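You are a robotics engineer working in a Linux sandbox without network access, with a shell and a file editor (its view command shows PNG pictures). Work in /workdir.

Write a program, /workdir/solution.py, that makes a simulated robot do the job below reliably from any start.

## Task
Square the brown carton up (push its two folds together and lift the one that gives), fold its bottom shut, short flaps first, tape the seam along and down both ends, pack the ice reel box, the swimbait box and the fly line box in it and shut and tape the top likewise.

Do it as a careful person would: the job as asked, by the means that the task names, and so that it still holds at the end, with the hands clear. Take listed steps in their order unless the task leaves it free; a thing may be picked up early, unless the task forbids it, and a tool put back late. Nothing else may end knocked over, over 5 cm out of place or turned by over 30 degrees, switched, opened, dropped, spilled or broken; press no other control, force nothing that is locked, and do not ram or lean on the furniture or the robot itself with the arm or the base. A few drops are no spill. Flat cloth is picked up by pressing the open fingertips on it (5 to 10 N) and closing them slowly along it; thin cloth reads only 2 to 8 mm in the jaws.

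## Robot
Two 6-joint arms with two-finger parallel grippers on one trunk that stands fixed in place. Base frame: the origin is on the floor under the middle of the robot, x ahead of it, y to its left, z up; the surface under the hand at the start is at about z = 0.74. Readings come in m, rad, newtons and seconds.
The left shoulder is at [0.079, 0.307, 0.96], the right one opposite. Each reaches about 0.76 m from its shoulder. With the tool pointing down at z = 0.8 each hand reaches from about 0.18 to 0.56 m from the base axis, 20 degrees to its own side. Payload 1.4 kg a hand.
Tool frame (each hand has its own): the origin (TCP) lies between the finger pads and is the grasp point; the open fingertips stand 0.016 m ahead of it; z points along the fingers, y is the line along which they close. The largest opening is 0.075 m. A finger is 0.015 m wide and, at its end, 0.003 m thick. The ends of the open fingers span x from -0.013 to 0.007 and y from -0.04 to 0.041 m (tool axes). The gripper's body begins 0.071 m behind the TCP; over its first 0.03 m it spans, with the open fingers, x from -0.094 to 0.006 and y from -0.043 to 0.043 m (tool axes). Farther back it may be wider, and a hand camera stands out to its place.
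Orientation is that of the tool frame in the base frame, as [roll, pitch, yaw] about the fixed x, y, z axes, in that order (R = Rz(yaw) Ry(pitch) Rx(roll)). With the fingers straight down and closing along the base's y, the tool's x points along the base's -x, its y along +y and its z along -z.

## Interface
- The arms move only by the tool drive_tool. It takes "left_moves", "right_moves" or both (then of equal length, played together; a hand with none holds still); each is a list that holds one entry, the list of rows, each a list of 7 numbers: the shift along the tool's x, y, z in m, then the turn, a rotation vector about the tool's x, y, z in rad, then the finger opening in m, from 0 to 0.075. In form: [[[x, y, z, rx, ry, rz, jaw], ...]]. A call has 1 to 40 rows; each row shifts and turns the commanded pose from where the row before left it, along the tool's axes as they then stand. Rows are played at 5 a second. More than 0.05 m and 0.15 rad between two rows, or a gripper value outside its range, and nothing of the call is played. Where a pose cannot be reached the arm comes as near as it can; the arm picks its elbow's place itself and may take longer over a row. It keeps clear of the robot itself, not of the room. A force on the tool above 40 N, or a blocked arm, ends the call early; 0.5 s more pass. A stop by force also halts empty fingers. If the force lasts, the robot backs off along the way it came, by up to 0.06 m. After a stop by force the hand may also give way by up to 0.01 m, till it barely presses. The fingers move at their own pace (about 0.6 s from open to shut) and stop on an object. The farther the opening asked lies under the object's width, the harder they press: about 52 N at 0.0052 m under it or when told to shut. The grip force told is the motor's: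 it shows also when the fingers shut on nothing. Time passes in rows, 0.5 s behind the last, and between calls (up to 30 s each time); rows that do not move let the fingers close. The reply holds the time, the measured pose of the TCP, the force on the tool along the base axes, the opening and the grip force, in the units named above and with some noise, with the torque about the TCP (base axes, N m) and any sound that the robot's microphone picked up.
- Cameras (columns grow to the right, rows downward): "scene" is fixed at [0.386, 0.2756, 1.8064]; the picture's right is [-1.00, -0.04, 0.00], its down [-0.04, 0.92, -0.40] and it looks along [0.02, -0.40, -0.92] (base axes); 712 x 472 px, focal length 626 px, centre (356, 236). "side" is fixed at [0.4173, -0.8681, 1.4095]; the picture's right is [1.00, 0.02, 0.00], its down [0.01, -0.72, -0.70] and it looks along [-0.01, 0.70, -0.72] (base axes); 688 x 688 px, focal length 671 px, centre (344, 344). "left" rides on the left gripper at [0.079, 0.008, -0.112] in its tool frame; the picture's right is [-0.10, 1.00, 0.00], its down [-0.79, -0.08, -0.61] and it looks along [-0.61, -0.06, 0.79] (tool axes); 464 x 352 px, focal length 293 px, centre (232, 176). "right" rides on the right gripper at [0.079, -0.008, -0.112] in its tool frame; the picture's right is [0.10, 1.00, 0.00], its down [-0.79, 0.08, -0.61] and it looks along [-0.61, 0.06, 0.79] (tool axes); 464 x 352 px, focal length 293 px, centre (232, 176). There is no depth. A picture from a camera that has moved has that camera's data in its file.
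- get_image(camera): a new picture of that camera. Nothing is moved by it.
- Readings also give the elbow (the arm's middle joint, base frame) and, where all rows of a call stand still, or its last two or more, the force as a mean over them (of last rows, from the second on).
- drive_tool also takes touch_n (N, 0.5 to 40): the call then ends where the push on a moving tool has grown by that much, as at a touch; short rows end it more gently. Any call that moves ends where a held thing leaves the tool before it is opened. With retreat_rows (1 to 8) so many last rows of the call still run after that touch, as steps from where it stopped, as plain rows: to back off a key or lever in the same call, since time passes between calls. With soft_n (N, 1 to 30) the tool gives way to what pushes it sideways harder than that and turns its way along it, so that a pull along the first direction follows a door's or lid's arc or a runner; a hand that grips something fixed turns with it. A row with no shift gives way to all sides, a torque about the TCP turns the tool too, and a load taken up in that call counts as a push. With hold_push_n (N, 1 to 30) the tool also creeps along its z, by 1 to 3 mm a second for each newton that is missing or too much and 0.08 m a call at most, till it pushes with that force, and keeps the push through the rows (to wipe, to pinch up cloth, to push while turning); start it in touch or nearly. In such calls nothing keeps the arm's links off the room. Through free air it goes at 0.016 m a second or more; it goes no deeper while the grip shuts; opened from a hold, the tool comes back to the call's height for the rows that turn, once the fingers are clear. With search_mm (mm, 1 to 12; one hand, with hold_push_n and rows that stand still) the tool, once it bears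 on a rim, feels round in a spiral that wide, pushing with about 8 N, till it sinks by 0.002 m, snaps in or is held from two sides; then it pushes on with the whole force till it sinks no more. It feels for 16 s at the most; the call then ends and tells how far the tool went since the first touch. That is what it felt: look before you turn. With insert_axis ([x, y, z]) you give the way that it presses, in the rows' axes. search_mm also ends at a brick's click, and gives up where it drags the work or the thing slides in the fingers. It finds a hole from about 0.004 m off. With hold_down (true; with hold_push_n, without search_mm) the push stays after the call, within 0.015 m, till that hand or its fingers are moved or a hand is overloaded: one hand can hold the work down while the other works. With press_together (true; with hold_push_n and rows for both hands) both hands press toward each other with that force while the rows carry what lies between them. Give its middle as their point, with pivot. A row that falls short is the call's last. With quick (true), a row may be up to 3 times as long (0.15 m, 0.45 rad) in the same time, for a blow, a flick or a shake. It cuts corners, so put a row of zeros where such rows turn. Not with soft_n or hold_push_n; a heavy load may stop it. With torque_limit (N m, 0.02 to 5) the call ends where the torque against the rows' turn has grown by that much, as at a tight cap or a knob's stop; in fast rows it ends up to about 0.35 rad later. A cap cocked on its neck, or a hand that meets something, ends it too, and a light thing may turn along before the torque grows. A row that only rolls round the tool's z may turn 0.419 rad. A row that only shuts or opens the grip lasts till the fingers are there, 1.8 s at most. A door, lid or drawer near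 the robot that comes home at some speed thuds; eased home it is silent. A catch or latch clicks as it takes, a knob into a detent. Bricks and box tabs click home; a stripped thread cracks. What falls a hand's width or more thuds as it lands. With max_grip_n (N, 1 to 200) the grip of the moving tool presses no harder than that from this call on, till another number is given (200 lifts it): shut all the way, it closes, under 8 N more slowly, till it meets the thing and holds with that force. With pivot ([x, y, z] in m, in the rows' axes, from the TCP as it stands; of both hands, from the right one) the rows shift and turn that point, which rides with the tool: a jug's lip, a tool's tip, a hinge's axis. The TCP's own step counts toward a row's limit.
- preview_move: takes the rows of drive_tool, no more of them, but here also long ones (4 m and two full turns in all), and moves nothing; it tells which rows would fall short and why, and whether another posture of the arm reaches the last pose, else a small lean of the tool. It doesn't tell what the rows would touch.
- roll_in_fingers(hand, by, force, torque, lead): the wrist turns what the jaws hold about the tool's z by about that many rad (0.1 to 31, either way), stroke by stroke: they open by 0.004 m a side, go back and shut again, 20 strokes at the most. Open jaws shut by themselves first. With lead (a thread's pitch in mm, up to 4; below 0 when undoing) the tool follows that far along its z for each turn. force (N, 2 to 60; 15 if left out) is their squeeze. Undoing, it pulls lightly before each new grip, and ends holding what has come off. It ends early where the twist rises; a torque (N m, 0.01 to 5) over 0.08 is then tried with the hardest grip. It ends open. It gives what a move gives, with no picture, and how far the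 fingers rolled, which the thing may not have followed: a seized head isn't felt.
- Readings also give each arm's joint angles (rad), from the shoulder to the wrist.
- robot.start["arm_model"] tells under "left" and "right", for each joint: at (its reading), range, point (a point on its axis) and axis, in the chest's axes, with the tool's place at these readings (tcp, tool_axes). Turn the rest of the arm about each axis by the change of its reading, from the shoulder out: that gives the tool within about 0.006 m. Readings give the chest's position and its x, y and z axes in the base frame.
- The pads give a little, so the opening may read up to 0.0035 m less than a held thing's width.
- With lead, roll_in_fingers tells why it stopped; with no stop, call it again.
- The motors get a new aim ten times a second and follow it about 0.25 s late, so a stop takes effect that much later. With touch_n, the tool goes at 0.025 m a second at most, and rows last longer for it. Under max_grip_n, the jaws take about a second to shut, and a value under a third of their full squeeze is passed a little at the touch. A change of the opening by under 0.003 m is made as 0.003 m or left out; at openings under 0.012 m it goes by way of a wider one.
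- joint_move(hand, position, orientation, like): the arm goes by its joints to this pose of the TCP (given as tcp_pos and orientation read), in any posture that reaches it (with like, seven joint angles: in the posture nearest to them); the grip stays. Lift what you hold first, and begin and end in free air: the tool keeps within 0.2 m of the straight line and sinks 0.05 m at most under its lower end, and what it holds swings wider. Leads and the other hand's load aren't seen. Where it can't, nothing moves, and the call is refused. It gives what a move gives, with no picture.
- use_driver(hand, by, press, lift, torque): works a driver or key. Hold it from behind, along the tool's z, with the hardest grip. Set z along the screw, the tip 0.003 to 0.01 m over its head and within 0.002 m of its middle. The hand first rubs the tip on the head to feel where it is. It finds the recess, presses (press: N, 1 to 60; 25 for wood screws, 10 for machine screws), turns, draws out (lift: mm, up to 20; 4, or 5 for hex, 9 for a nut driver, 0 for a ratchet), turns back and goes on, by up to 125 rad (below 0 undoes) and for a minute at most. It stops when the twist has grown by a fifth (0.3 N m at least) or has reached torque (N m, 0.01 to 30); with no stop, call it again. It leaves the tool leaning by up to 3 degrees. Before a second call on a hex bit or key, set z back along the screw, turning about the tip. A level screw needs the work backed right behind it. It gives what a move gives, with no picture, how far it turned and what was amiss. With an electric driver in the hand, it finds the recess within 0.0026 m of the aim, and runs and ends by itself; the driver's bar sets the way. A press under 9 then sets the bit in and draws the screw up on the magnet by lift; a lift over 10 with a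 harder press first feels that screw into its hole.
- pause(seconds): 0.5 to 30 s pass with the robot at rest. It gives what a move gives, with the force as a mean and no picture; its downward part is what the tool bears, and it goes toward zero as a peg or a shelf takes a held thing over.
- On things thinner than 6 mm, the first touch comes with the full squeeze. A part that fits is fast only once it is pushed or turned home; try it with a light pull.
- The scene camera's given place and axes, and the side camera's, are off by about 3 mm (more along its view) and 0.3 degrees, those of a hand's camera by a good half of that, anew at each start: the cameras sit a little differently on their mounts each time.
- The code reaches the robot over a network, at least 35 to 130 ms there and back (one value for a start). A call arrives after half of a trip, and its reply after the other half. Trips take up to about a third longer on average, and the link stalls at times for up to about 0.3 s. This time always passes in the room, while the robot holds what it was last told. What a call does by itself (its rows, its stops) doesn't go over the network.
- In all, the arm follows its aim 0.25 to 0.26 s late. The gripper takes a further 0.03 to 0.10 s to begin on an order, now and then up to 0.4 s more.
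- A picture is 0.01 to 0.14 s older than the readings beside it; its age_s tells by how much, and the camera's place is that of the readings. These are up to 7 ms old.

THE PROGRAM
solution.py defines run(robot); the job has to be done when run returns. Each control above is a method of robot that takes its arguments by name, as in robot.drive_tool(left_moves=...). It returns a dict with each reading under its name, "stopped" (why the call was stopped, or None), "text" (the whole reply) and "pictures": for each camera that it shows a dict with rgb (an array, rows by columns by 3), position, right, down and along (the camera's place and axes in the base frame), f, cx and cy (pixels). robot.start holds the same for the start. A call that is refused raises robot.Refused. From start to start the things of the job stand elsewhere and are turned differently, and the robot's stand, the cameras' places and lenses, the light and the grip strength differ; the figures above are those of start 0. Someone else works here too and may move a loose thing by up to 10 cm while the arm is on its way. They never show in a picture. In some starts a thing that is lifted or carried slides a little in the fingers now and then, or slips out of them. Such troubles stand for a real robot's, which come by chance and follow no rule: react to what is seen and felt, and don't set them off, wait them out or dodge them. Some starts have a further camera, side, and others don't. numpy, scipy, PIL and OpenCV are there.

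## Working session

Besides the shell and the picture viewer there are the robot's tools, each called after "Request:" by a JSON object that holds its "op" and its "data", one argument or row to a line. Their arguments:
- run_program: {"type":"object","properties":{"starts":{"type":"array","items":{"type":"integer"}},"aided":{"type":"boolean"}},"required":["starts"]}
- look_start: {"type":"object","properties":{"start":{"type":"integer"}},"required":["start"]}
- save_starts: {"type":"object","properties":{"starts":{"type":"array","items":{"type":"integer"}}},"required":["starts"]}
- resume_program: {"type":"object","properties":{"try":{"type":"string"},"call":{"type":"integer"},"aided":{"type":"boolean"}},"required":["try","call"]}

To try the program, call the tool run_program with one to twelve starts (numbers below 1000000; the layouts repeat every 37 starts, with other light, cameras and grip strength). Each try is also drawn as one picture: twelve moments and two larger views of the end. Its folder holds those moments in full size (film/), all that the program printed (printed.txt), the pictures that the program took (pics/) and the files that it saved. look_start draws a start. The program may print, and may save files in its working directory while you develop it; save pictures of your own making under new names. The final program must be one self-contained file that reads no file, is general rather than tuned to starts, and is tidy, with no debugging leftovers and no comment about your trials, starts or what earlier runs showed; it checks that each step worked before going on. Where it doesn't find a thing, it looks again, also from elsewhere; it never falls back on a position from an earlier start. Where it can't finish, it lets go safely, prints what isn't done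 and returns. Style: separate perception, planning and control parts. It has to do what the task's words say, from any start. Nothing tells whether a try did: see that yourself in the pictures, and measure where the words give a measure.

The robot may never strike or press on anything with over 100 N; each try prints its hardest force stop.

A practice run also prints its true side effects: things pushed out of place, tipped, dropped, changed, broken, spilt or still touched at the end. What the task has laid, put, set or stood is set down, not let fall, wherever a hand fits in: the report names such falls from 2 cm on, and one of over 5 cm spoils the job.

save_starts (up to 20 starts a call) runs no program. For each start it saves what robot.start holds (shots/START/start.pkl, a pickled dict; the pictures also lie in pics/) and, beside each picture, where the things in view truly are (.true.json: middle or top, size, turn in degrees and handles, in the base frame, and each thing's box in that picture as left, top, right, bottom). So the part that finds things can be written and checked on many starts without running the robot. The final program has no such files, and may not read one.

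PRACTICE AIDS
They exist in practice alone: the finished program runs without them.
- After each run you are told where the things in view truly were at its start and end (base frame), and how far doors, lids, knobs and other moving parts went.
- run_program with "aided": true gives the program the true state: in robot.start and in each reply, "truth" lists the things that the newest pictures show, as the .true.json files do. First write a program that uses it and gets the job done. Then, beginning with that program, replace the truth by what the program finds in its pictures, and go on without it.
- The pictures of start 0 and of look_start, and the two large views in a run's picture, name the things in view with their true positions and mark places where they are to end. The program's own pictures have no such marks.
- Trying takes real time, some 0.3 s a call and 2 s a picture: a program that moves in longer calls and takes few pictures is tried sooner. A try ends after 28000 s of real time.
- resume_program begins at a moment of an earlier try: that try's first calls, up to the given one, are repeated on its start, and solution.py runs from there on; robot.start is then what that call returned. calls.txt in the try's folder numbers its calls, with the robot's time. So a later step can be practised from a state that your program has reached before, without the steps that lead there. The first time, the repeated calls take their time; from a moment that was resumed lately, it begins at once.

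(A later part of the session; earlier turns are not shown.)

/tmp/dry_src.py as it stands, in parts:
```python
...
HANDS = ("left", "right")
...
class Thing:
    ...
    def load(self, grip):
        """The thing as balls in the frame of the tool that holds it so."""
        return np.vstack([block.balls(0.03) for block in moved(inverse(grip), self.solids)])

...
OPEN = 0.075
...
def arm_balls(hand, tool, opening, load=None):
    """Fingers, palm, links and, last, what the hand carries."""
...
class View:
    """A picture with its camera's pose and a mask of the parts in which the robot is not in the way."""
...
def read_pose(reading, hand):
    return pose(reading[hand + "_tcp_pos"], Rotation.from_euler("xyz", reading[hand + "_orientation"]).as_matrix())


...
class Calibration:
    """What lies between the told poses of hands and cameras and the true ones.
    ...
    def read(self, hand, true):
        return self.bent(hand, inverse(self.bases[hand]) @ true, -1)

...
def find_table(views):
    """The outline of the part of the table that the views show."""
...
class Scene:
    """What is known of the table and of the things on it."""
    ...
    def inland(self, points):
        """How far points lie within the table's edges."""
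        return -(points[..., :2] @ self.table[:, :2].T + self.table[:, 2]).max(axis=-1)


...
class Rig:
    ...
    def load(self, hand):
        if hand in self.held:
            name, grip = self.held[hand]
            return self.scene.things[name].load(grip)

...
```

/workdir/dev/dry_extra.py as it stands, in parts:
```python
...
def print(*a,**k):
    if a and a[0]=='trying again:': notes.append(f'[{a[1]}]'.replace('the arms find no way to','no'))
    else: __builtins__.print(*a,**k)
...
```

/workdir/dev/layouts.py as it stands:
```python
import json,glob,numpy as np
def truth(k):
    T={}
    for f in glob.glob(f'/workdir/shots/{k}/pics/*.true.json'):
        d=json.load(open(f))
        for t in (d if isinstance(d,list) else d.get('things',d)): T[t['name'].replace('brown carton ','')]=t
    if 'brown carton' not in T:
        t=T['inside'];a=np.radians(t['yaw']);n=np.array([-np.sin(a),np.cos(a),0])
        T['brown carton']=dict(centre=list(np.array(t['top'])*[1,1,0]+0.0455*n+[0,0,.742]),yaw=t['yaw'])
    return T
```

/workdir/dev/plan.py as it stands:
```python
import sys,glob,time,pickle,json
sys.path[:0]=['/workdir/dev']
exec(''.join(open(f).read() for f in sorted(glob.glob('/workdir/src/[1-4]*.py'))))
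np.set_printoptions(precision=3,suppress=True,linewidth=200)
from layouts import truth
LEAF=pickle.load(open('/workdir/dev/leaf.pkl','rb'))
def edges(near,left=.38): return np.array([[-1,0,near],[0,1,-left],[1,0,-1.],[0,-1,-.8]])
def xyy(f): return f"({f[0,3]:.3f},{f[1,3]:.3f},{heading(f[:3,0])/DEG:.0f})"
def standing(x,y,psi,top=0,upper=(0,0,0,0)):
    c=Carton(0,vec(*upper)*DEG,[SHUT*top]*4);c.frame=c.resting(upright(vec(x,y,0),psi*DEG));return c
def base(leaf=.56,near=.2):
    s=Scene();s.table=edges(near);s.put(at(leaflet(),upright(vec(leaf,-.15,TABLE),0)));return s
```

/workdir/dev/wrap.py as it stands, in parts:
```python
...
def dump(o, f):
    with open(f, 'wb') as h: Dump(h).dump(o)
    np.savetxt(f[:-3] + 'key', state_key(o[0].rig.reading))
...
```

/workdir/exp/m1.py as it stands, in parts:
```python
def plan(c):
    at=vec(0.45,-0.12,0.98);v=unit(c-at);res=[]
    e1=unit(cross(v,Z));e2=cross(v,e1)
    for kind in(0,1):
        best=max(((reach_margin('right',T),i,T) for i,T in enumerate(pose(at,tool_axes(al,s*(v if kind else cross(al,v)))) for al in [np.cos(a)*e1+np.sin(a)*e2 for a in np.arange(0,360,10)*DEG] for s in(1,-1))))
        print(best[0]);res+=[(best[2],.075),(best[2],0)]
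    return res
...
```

```bash
cd /workdir; cat src/30_vision.py src/32_finding.py
```

```text
# ----------------------------------------------------------------------------------------------
# Perception: pictures, colours and outlines
# ----------------------------------------------------------------------------------------------

# A colour is a line of (log red/green, log blue/green) values from pale to deep, with a tolerance,
# and the least and the most brightness beside that of the table.
TABLE_COLOUR, TINT_IN_CARTON = vec(-0.06, 0.045), vec(0.18, -0.25)
COLOURS = {
    "card": ((0.28, -0.40), (0.40, -0.62), 0.12, (0.2, 9)),
    "tape": ((0.47, -0.85), (0.66, -1.50), 0.15, (0.2, 9)),
    "blue": ((-0.15, 0.34), (-0.70, 0.95), 0.15, (0.12, 9)),
    "green": ((-0.36, -0.42), (-1.20, -0.95), 0.24, (0.15, 9)),
    "yellow": ((0.20, -0.90), (0.32, -2.40), 0.19, (0.2, 9)),
    "red": ((0.75, -0.05), (1.80, -0.20), 0.28, (0.2, 9)),
    "paper": ((0.0, -0.02), (0.14, -0.2), 0.09, (1.1, 9)),
    "table": ((-0.05, 0.03), (-0.10, 0.10), 0.06, (0.6, 1.35)),
}
HAND_VIEW_DOUBT, FIXED_VIEW_DOUBT = 0.0018, 0.003
PRINTED = ("blue", "green", "yellow", "paper")
EDGES = [(a, b) for a, b in itertools.combinations(range(8), 2) if np.abs(CORNERS[a] - CORNERS[b]).sum() == 2]


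def sample(image, pixels):
    flat = pixels.reshape(-1, 2)[:, ::-1].T
    planes = image.reshape(*image.shape[:2], -1)
    values = [ndimage.map_coordinates(planes[..., k], flat, order=1, mode="nearest") for k in range(planes.shape[2])]
    return np.stack(values, axis=-1).reshape(pixels.shape[:-1] + image.shape[2:])


def camera_frame(picture):
    return pose(picture["position"], unit(np.array([picture[k] for k in ("right", "down", "along")])).T)


class View:
    """A picture with its camera's pose and a mask of the parts in which the robot is not in the way."""

    def __init__(self, camera, picture, calibration, arms):
        self.camera, self.given = camera, camera_frame(picture)
        self.frame = calibration.camera(camera, self.given)
        self.focal, self.centre = picture["f"], vec(picture["cx"], picture["cy"]) - 0.5
        self.rgb = np.asarray(picture["rgb"], np.float32)
        self.free = np.ones(self.rgb.shape[:2], np.uint8)
        for balls in arms:
            for limb in np.split(balls, LIMB_ENDS):
                self.hide(limb)
        smooth = cv2.GaussianBlur(self.rgb, (0, 0), 0.7) + 3
        self.chroma, self.light = np.log(smooth[..., [0, 2]] / smooth[..., 1:2]), smooth.mean(axis=-1)
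        self.balance()
        self.likeness, self.doubt = {}, HAND_VIEW_DOUBT if camera in HANDS else FIXED_VIEW_DOUBT

    def hide(self, balls, margin=3):
        balls = balls[self.depth(balls[:, :3]) > 0.03]
        if len(balls):
            radii = self.focal * balls[:, 3] / self.depth(balls[:, :3]) + margin
            ring = swung(X[:2], Y[:2], np.arange(12) * np.pi / 6)
            self.fill(self.free, self.project(balls[:, :3])[:, None] + radii[:, None, None] * ring, 0)

    def balance(self):
        """Take out the picture's colour cast and brightness, by the table's colour."""
        x, y = grid(np.arange(0.2, 0.8, 0.015), np.arange(-0.7, 0.5, 0.015))
        pixels = self.project(np.column_stack([x, y, np.full(len(x), TABLE)]))
        pixels = pixels[self.lookup(self.free, pixels) > 0]
        chroma, light = sample(self.chroma, pixels), sample(self.light, pixels)
        table = (np.linalg.norm(chroma - TABLE_COLOUR, axis=-1) < 0.13) & (light > 70) & (light < 200)
        if table.sum() > 40:
            self.chroma -= np.float32(np.median(chroma[table], axis=0) - TABLE_COLOUR)
        self.light /= np.median(light[table]) if table.sum() > 40 else 125

    def like(self, colour):
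        """For each pixel, from 0 to 1, how well it matches the colour. Tape and print count as what they are on."""
        if colour not in self.likeness:
            pale, deep, tolerance, (dark, bright) = map(np.float32, COLOURS[colour])
            share = np.clip(dot(self.chroma - pale, deep - pale) / dot(deep - pale, deep - pale), 0, 1)
            off = self.chroma - pale - share[..., None] * (deep - pale)
            likeness = ((self.light > dark) & (self.light < bright)) / (1 + (dot(off, off) / tolerance ** 2) ** 2)
            if colour == "card":
                likeness = np.maximum(likeness, self.like("tape"))
            if colour in PRINTED:
                likeness = cv2.morphologyEx(likeness, cv2.MORPH_CLOSE, cv2.getStructuringElement(cv2.MORPH_ELLIPSE, (9, 9)))
                likeness[ndimage.binary_fill_holes(likeness > 0.4) & (likeness <= 0.4)] = 0.8
            self.likeness[colour] = likeness
        return self.likeness[colour]

    def project(self, points, frame=None):
        local = apply(inverse(self.frame if frame is None else frame), points)
        return self.centre + self.focal * local[..., :2] / np.maximum(local[..., 2:], 0.01)

    def depth(self, points):
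        return (points - self.frame[:3, 3]) @ self.frame[:3, 2]

    def clear_to(self, points, blocks):
        """Which points the camera has in sight, with neither the robot nor these blocks in the way."""
        seen = (self.lookup(self.free, self.project(points)) > 0) & (self.depth(points) > 0.03)
        for block in blocks:
            seen &= ~block.hides(self.frame[:3, 3], points)
        return seen

    @staticmethod
    def lookup(image, pixels):
        column, row = np.moveaxis(np.rint(pixels).astype(int), -1, 0)
        within = (column >= 0) & (column < image.shape[1]) & (row >= 0) & (row < image.shape[0])
        return image[row * within, column * within] * within

    @staticmethod
    def fill(mask, pixels, value):
        hull = cv2.convexHull(np.int32(8 * np.clip(pixels, -3000, 3000)).reshape(-1, 2))
        cv2.fillConvexPoly(mask, hull, value, shift=3)

    def cover(self, blocks):
        """The pixels that these blocks would cover."""
        mask = np.zeros_like(self.free)
        for block in blocks:
            if self.depth(block.corners()).max() > 0.02:
                self.fill(mask, self.project(block.corners()), 1)
        return mask


class Outline:
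    """Points on the silhouette of some blocks, as one view would show it, with their outward normals."""

    def __init__(self, view, blocks, hiding=(), pitch=6):
        self.view = view
        owners, points, normals = [np.zeros(0, int)], [np.zeros((0, 3))], [np.zeros((0, 2))]
        for index, block in enumerate(blocks):
            facing = CORNERS * block.local(view.frame[:3, 3]) > block.half
            corners = view.project(block.corners())
            for a, b in EDGES:
                length = np.hypot(*(corners[b] - corners[a]))
                count = round(min(length, 600) / pitch)
                if count and facing[a][CORNERS[a] == CORNERS[b]].sum() == 1:
                    normal = (corners[b] - corners[a])[::-1] * (1, -1) / length
                    shares = (np.arange(count)[:, None] + 0.5) / count
                    owners.append(np.full(count, index))
                    points.append((CORNERS[a] + shares * (CORNERS[b] - CORNERS[a])) * block.half)
                    normals.append(np.tile(normal * np.sign(normal @ (corners[a] - corners.mean(axis=0))), (count, 1)))
        self.owners, self.points, self.normals = map(np.concatenate, (owners, points, normals))
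        places = self.places(blocks)
        pixels, covered = view.project(places), view.cover(blocks)
        keep = view.clear_to(places, hiding)
        for out in (-3, 3):
            keep &= view.lookup(view.free, pixels + out * self.normals) > 0
        for out in (2, 4):
            keep &= view.lookup(covered, pixels + out * self.normals) == 0
        self.owners, self.points, self.normals, self.pixels = (
            values[keep] for values in (self.owners, self.points, self.normals, pixels))
        self.scale = view.focal / max(view.depth(blocks[0].frame[:3, 3]), 0.1)
        self.edges, self.weights = self.pixels, np.zeros(len(self.pixels))

    def places(self, blocks):
        frames = np.array([block.frame for block in blocks])[self.owners]
        return dot(frames[:, :3, :3], self.points[:, None]) + frames[:, :3, 3]

    def search(self, colour, within, drift=(0, 0)):
        """Find along each normal where the colour ends, within some distance of the outline as shifted by a drift."""
        self.pixels = self.pixels + np.multiply(drift, self.scale)
        if len(self.pixels):
            reach = int(np.clip(within * self.scale, 3, 40))
            steps = np.arange(-reach - 3, reach + 4)
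            lines = self.pixels[:, None] + steps[:, None] * self.normals[:, None]
            likeness = sample(self.view.like(colour), lines)
            free = ndimage.minimum_filter1d(self.view.lookup(self.view.free, lines), 7, axis=1)
            drops = (free * ndimage.correlate1d(likeness, vec(1, 1, 1, 0, -1, -1, -1) / 3, axis=1))[:, 3:-3]
            best = np.argmax(drops * (1 - 0.3 * (steps[3:-3] / reach) ** 2), axis=1)
            self.weights = np.clip(2 * drops[np.arange(len(best)), best] - 0.5, 0, 1)
            self.edges = self.pixels + self.sharpened(self.sharpened(steps[3:-3][best]))[:, None] * self.normals
        return self

    def sharpened(self, offsets):
        across = offsets[:, None] + np.linspace(-2.5, 2.5, 11)
        rgb = sample(self.view.rgb, self.pixels[:, None] + across[..., None] * self.normals[:, None])
        contrast = unit(rgb[:, :2].mean(axis=1) - rgb[:, -2:].mean(axis=1) + 1e-3)
        contrast -= 0.8 * contrast.mean(axis=1, keepdims=True)
        falls = np.maximum(-np.diff(dot(rgb, contrast[:, None]), axis=1), 1e-3) ** 2
        return dot(falls, across[:, 1:] - 0.25) / falls.sum(axis=1)

    def misses(self, blocks, frame=None):
        """How far the points lie beyond their edges, as a length on the thing."""
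        return dot(self.view.project(self.places(blocks), frame) - self.edges, self.normals) / self.scale


def adjust(misses, weights, values, spread, width, linear=None):
    """Robust Gauss-Newton steps toward small weighted misses, for values that are expected near zero.

    The last values may act on the misses through a matrix instead.
    """
    base = misses(values)
    linear = np.zeros((len(base), 0)) if linear is None else linear
    count = len(values) - linear.shape[1]
    slopes = np.column_stack([(misses(values + 0.01 * step) - base) * 100 for step in np.diag(spread)[:count]]
                             + [linear * spread[count:]])
    base, change = base + linear @ values[count:], np.zeros(len(values))
    for scale in width * vec(3, 2, 1.5, 1, 1, 1):
        trust = weights / (1 + ((base + slopes @ change) / scale) ** 2) ** 2 / width ** 2
        normal = slopes.T @ (slopes * trust[:, None]) + np.eye(len(values))
        change = -np.linalg.solve(normal, slopes.T @ (trust * base) + values / spread)
    return values + change * spread


def agreement(outlines, misses, within=0.002):
    """How many points of the outlines lie on edges in the pictures, and how many there are."""
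    hits = (np.concatenate([line.weights for line in outlines]) > 0.3) & (np.abs(misses) < within)
    return hits.sum(), len(hits)


# ----------------------------------------------------------------------------------------------
# Perception: calibration, and finding the things
# ----------------------------------------------------------------------------------------------

JOINT_DOUBT = vec(0.5, 1.0, 1.0, 2.0, 2.0, 3.0) * DEG
BASE_DOUBT, BASE_LEAN = vec(0.003, 0.003, 0.002, 0.3 * DEG, 0.45 * DEG, 0.1 * DEG), -0.7 * DEG * Y
MOUNT_DOUBT = vec(*[0.0018] * 3, *[0.2 * DEG] * 3)
FIXED_DOUBT = vec(0.003, 0.003, 0.006, *[0.3 * DEG] * 3)
PLACE_DOUBT = vec(0.03, 0.03, 0.3)
GRIP_DOUBT = vec(0.008, 0.001, 0.008, 0.5 * DEG, 8 * DEG, 0.5 * DEG)
NARROWING = (0.024, 0.012, 0.006, 0.003, 0.003)


def read_pose(reading, hand):
    return pose(reading[hand + "_tcp_pos"], Rotation.from_euler("xyz", reading[hand + "_orientation"]).as_matrix())


def nudged(frame, values):
    """A pose slid along the table and turned about its own place."""
    return shifted(turned(frame, values[2] * Z, frame[:3, 3]), (values[0], values[1], 0))


class Calibration:
    """What lies between the told poses of hands and cameras and the true ones.

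    Each joint reads a little off. The readings are made good for the fingertips in front of the shoulder,
    which acts as a shift of the arm's base.
    """

    def __init__(self, start):
        self.cameras = list(start["pictures"])
        self.mounts = {hand: inverse(read_pose(start, hand)) @ camera_frame(start["pictures"][hand]) for hand in HANDS}
        self.doubt = np.concatenate([JOINT_DOUBT, BASE_DOUBT] * 2
                                    + [MOUNT_DOUBT if camera in HANDS else FIXED_DOUBT for camera in self.cameras])
        self.take(np.zeros(len(self.doubt)))

    def take(self, values):
        self.values, self.offsets, self.bases = values, {}, {}
        for hand, (offsets, base) in zip(HANDS, values[:24].reshape(2, 2, 6)):
            home = pose(ARM_BASE[hand] + (0.31, 0, -0.1), rot(np.pi * Y))
            shift = base[:3] + (bent(hand, home, 0) - bent(hand, home, offsets))[:3, 3]
            self.offsets[hand], self.bases[hand] = offsets, shifted(turned(pose(), BASE_LEAN + base[3:], home[:3, 3]), shift)
            ARM_ERRORS[hand] = self.bases[hand], offsets + sag(hand, home)

    def bent(self, hand, tool, sense):
        return bent(hand, tool, sense * (self.offsets[hand] + sag(hand, tool))) @ inverse(bent(hand, tool, 0)) @ tool

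    def true(self, hand, read):
        return self.bases[hand] @ self.bent(hand, read, 1)

    def read(self, hand, true):
        return self.bent(hand, inverse(self.bases[hand]) @ true, -1)

    def camera(self, camera, given):
        if camera in HANDS:
            given = self.true(camera, given @ inverse(self.mounts[camera])) @ self.mounts[camera]
        error = self.values[24:].reshape(-1, 6)[self.cameras.index(camera)]
        return given @ pose(error[:3], rot(error[3:]))

    def fit(self, views, carton, hiding):
        """Fit all errors, and the carton's place, to its outline in many views."""
        start, count = carton.frame, len(self.values)
        spread = np.concatenate([self.doubt, PLACE_DOUBT / 3, np.full(2 * len(views), 0.001)])
        values = np.zeros(len(spread))

        def misses(trial):
            self.take(trial[:count])
            carton.frame = nudged(start, trial[count:count + 3])
            for view in views:
                view.frame = self.camera(view.camera, view.given)
            blocks = carton.blocks()
            return np.concatenate([line.misses(blocks) for line in lines])

        for within in (0.036, 0.03) + NARROWING:
            lines = [Outline(view, carton.blocks(), hiding).search("card", within) for view in views]
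            drifts = block_diag(*[line.normals for line in lines])
            values = adjust(misses, 0.15 * np.concatenate([line.weights for line in lines]), values, spread, within / 3, drifts)
            left_over = misses(values)
        return Fit(carton, *agreement(lines, left_over))


class Fit:
    """A thing as fitted to some views: how many points of its outline they show, and what share lie on edges."""

    def __init__(self, thing, hits, shown):
        self.thing, self.hits, self.shown, self.share = thing, hits, shown, hits / max(shown, 1)
        self.merit = hits * self.share


def best_fit(fits):
    return max(fits, key=lambda fit: fit.merit)


def at(thing, frame):
    twin = copy.copy(thing)
    twin.frame = frame
    return twin


def variants(thing, holder=None):
    """The thing as a function of the values that pictures can correct, and how far each may be off."""
    if holder is not None:
        seat = inverse(holder) @ thing.frame
        return lambda values: at(thing, holder @ pose(values[:3], rot(values[3:6])) @ seat), GRIP_DOUBT
    if not isinstance(thing, Carton) or thing.is_flat():
        return lambda values: at(thing, nudged(thing.frame, values)), PLACE_DOUBT

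    unbent, braced = np.abs(thing.upper) < 12 * DEG, max(*thing.upper[:2], *thing.lower[:2]) > 80 * DEG
    lean, upper = thing.lean * (not braced), thing.upper * ~unbent

    def shape(values):
        carton = thing.changed(lean=lean + values[3], upper=upper + values[4:])
        return at(carton, carton.resting(nudged(thing.frame, values)))

    loose = np.select([unbent, np.abs(upper - SHUT) < 12 * DEG], [2, 1], 8) if thing.stands() else np.ones(4)
    return shape, np.concatenate([PLACE_DOUBT, np.append(2 if braced else 5 if thing.stands() else 20, loose) * DEG])


def refined(views, thing, hiding, narrowing=NARROWING, holder=None):
    """Fit a thing to the views from nearby: on the table, or in the fingers of a tool at the holder's pose.

    No camera is known exactly, so each view may drift a little across its line of sight.
    """
    shape, own_spread = variants(thing, holder)
    count, spread = len(own_spread), np.append(own_spread, np.repeat([view.doubt for view in views], 2))
    values = np.zeros(len(spread))
    (colour, _), = thing.parts.items()

    def seen(trial):
        variant = shape(trial[:count])
        return moved(variant.frame, variant.parts[colour])

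    def misses(trial):
        blocks = seen(trial)
        return np.concatenate([line.misses(blocks) for line in lines])

    for within in narrowing:
        blocks, screens = seen(values), moved(shape(values[:count]).frame, thing.screens)
        lines = [Outline(view, blocks, hiding + screens).search(colour, within, drift)
                 for view, drift in zip(views, values[count:].reshape(-1, 2))]
        drifts = block_diag(*[line.normals for line in lines])
        values = adjust(misses, 0.15 * np.concatenate([line.weights for line in lines]), values, spread, within / 3, drifts)
    return Fit(shape(values[:count]), *agreement(lines, misses(values) + drifts @ values[count:]))


def board_edges(boards):
    """Points along the side edges and the far edge of boards, the direction that leaves the board there, and its normal."""
    across, along = np.linspace(-0.92, 0.92, 12), np.linspace(-0.3, 0.9, 5)
    points = np.vstack([X + across[:, None] * Y] + [along[:, None] * X + side * Y for side in (-1, 1)])
    outward = np.repeat([X, -Y, Y], [len(across), len(along), len(along)], axis=0)
    return (np.array([apply(board.frame, points * board.half) for board in boards]),
            np.array([outward @ board.frame[:3, :3].T for board in boards]),
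            np.array([[board.frame[:3, 2]] for board in boards]))


def edge_evidence(view, points, outward, normals, hiding):
    """How plainly card ends at each of these points: from a little below zero to one; zero out of sight or edge-on."""
    contrast = 0
    for offset in (0.003, 0.006):
        inside, outside = (view.project(points + sense * offset * outward) for sense in (-1, 1))
        shade = np.log(sample(view.light, inside) / sample(view.light, outside))
        card = sample(view.like("card"), inside)
        contrast += card * np.minimum(2.5 * np.abs(shade) + 1 - sample(view.like("card"), outside), 1) - 0.3 * (1 - card)
    seen = view.clear_to(points - 0.004 * outward, hiding) * view.clear_to(points + 0.006 * outward, ())
    return (contrast / 2 - 0.15) * seen * np.minimum(4 * np.abs(dot(unit(points - view.frame[:3, 3]), normals)), 1)


def with_flap_read(views, carton, index, hiding, trust=2.0):
    """The carton with an upper flap at the angle at which it explains most edges that nothing else explains.

    Trust is the evidence that it takes to move the flap far from its supposed angle.
    """
    angles = np.arange(-10, 121 if index in SHORTS else 91, 2) * DEG
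    flaps = moved(carton.seat(index), [flap(SIDES[index], angle) for angle in angles])
    others = carton.without_flap(index)
    own, rest = board_edges(flaps), board_edges([board for board in others if board.half[0] < FLAP / 1.9])
    score = -trust * np.minimum(np.abs(angles - carton.upper[index]), 1)
    for view in views:
        weight = 1 if view.camera in HANDS else 0.5
        score += weight * edge_evidence(view, *own, hiding + others).sum(axis=1)
        taken = np.maximum(edge_evidence(view, *rest, hiding + others), 0)
        score -= [weight * np.sum(taken * board.hides(view.frame[:3, 3], rest[0] - 0.004 * rest[1])) for board in flaps]
    return carton.folded([index], angles[np.argmax(ndimage.gaussian_filter1d(score, 1))])


def likeliest(views, thing, frames, inset, pitch, count=1):
    """Those of many poses at which the thing's edges lie best within its colour."""
    (colour, blocks), = thing.parts.items()
    points = np.vstack([block.rim(inset, pitch) for block in blocks])
    points = points[np.unique(np.rint(points / (0.7 * pitch)), axis=0, return_index=True)[1]]
    votes = [(view, view.free * np.minimum(2.5 * cv2.blur(view.like(colour), (3, 3)) - 1, 1)) for view in views]
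    scores = np.concatenate([sum(view.lookup(vote, view.project(apply(part, points))).sum(axis=-1) for view, vote in votes)
                             for part in np.array_split(frames, len(frames) // 2000 + 1)])
    chosen = []
    for _ in range(count):
        chosen.append(frames[scores.argmax()])
        distance, angle = gap(frames, chosen[-1])
        scores[(distance < 0.04) & (angle < 25 * DEG)] = -np.inf
    return chosen


def scattered(frame, spots, turns):
    """A pose moved to each spot on the table and turned by each angle."""
    spot, turn = grid(np.arange(len(spots)), turns)
    return upright(np.column_stack([spots[spot], np.full(len(spot), frame[2, 3])]), turn) @ pose(axes=frame[:3, :3])


def spots_in(xs, ys, pitch):
    return np.column_stack(grid(np.arange(*xs, pitch), np.arange(*ys, pitch)))


def spots_with(views, colour, height, count):
    """The spots above the table at which the views agree best on this colour."""
    spots = spots_in((0.1, 0.9), (-0.85, 0.6), 0.008)
    points = np.column_stack([spots, np.full(len(spots), height)])
    votes = sum(view.lookup(view.free * (cv2.blur(view.like(colour), (5, 5)) - 0.2), view.project(points))
                for view in views)
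    best = np.argsort(-votes)[:count]
    return spots[best[votes[best] > 0.2]]


def guesses(views, thing, attitudes):
    """A few likely poses of a thing anywhere on the table, resting in one of these attitudes."""
    (colour, blocks), = thing.parts.items()
    found = []
    for axes in attitudes:
        frame = thing.resting(pose(axes=axes))
        if colour == "card":
            frames = scattered(frame, spots_in((0.2, 0.66), (-0.5, 0.3), 0.015), np.arange(-90, 90, 6) * DEG)
            found += likeliest(views, thing, frames, 0.008, 0.06, count=3)
        elif colour == "paper":
            frames = scattered(frame, spots_in((0.45, 0.9), (-0.45, 0.2), 0.012), np.arange(-28, 29, 4) * DEG)
            found += likeliest(views, thing, frames, 0.007, 0.03, count=3)
        elif len(spots := spots_with(views, colour, TABLE + 0.03, 150)):
            frames = scattered(frame, spots, np.arange(0, 360, 10) * DEG)
            frames = shifted(frames, (frames[:, :3, 3] - apply(frames, blocks[0].frame[:3, 3])) * (1, 1, 0))
            found += likeliest(views, thing, frames, 0.004, 0.012, count=3)
    return [at(thing, frame) for frame in found]


def roll_evidence(views, gun):
    """How much of the place of the gun's roll has the colours of tape and hub."""
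    points = apply(gun.frame, ROLL + 0.045 * swung(X, Y, np.arange(12) * np.pi / 6))
    return np.mean([sample(np.maximum(view.like("tape"), view.like("red")), view.project(points)) * view.clear_to(points, ())
                    for view in views])


def find(views, thing, attitudes, hiding):
    """The best fit of a thing anywhere on the table."""
    fits = [refined(views, guess, hiding, NARROWING[thing.name in ITEMS:]) for guess in guesses(views, thing, attitudes)]
    for fit in fits if thing.name == GUN else ():
        fit.merit *= roll_evidence(views, fit.thing)
    return best_fit(fits or [Fit(thing, 0, 0)])


def resting_attitudes(thing):
    """The ways in which a thing may lie on the table."""
    if thing.name in ITEMS:
        return [np.eye(3), rot(SHUT * X), rot(SHUT * Y)]
    if thing.name == GUN:
        return [np.eye(3), rot(np.pi * X), *GUN_ON_EDGE]
    if thing.is_flat():
        return [thing.frame[:3, :3]]
    return [np.eye(3), rot(SHUT * X), rot(np.pi * X)]


def nearest_twin(thing, frame):
    """Of a thing's poses that look alike, the one that is turned least from this frame."""
    if thing.name == GUN or gap(thing.frame, frame)[1] < SHUT:
        return thing
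    twin = at(thing, nudged(thing.frame, (0, 0, np.pi)))
    if thing.name == CARTON and not thing.is_flat():
        twin = thing.half_turned()
    return min(thing, twin, key=lambda other: gap(other.frame, frame)[1])


def right_way_round(views, carton):
    """The flat carton or its half turn, whichever has the slots of its upper layer on dark lines."""
    def darkness(twin):
        along, end, across = grid(np.linspace(0.065, 0.115, 8), [-1, 1], np.linspace(-0.012, 0.012, 17))
        points = apply(twin.place(), np.column_stack([0.04 + across, end * along, np.full(len(end), 0.01)]))
        total = 0
        for view in views:
            light = sample(view.light, view.project(points)).reshape(-1, 17)
            seen = view.clear_to(points, ()).reshape(-1, 17).all(axis=1)
            total += np.sum(seen * (np.median(light, axis=1) - light.min(axis=1) - 0.2))
        return total

    return max(carton, at(carton, nudged(carton.frame, (0, 0, np.pi))), key=darkness)


def find_table(views):
    """The outline of the part of the table that the views show."""
    xs, ys = np.arange(0.0, 1.0, 0.01), np.arange(-1.0, 0.8, 0.01)
    points = np.column_stack(grid(xs, ys, [TABLE]))
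    votes = sum(view.lookup(view.free * (view.like("table") - 0.3), view.project(points)) for view in views)
    patches, count = ndimage.label(ndimage.binary_opening(votes.reshape(len(xs), -1) > 0.2, iterations=2))
    sizes = np.bincount(patches.ravel(), minlength=2)[1:]
    table = np.isin(patches, 1 + np.flatnonzero(sizes > 0.15 * sizes.max())).ravel()
    return ConvexHull(points[table, :2]).equations if count else None
```

```bash
cd /workdir; cat > /tmp/tab.py <<'E'
exec(open('/workdir/dev/plan.py').read())
out={}
for K in range(37):
    st=pickle.load(open(f'/workdir/shots/{K}/start.pkl','rb'));cal=Calibration(st)
    arms=[arm_balls(h,read_pose(st,h),OPEN) for h in HANDS]
    views=[View(c,p,cal,arms) for c,p in st['pictures'].items()]
    s=Scene();s.table=find_table(views);out[K]=s.table
    ys=np.arange(0,.8,.005);xs=np.arange(0,.5,.005)
    left=ys[s.inland(np.column_stack([ys*0+.45,ys]))>0].max();near=xs[s.inland(np.column_stack([xs,xs*0]))>0].min()
    ys=np.arange(-1,0,.005);right=ys[s.inland(np.column_stack([ys*0+.45,ys]))>0].min()
    print(K,f'near {near:.2f} left {left:.2f} right {right:.2f}',len(views),end=' | ')
pickle.dump(out,open('/workdir/dev/table.pkl','wb'))
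E
python3 /tmp/tab.py
```

```text
0 near 0.25 left 0.38 right -0.74 4 | 1 near 0.26 left 0.46 right -0.71 4 | 2 near 0.15 left 0.43 right -0.68 4 | 3 near 0.29 left 0.53 right -0.63 4 | 4 near 0.21 left 0.40 right -0.92 4 | 5 near 0.21 left 0.58 right -0.32 4 | 6 near 0.29 left 0.47 right -0.51 4 | 7 near 0.15 left 0.38 right -0.75 4 | 8 near 0.29 left 0.42 right -0.78 4 | 9 near 0.26 left 0.39 right -0.49 4 | 10 near 0.25 left 0.42 right -0.86 4 | 11 near 0.21 left 0.51 right -0.75 4 | 12 near 0.29 left 0.38 right -0.89 4 | 13 near 0.16 left 0.45 right -0.46 4 | 14 near 0.26 left 0.48 right -0.81 4 | 15 near 0.21 left 0.55 right -0.52 4 | 16 near 0.33 left 0.44 right -0.67 4 | 17 near 0.15 left 0.49 right -0.53 4 | 18 near 0.26 left 0.57 right -0.71 4 | 19 near 0.30 left 0.56 right -0.40 4 | 20 near 0.21 left 0.59 right -0.48 4 | 21 near 0.25 left 0.45 right -0.78 4 | 22 near 0.21 left 0.51 right -0.76 4 | 23 near 0.26 left 0.49 right -0.60 4 | 24 near 0.26 left 0.54 right -0.76 4 | 25 near 0.21 left 0.45 right -0.77 4 | 26 near 0.18 left 0.35 right -0.60 4 | 27 near 0.21 left 0.43 right -0.44 4 | 28 near 0.21 left 0.57 right -0.71 4 | 29 near 0.30 left 0.38 right -0.89 4 | 30 near 0.21 left 0.44 right -0.85 4 | 31 near 0.15 left 0.38 right -0.91 4 | 32 near 0.21 left 0.38 right -0.60 4 | 33 near 0.26 left 0.49 right -0.64 4 | 34 near 0.30 left 0.43 right -0.85 4 | 35 near 0.26 left 0.38 right -0.61 4 | 36 near 0.32 left 0.52 right -0.52 4 | 
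```

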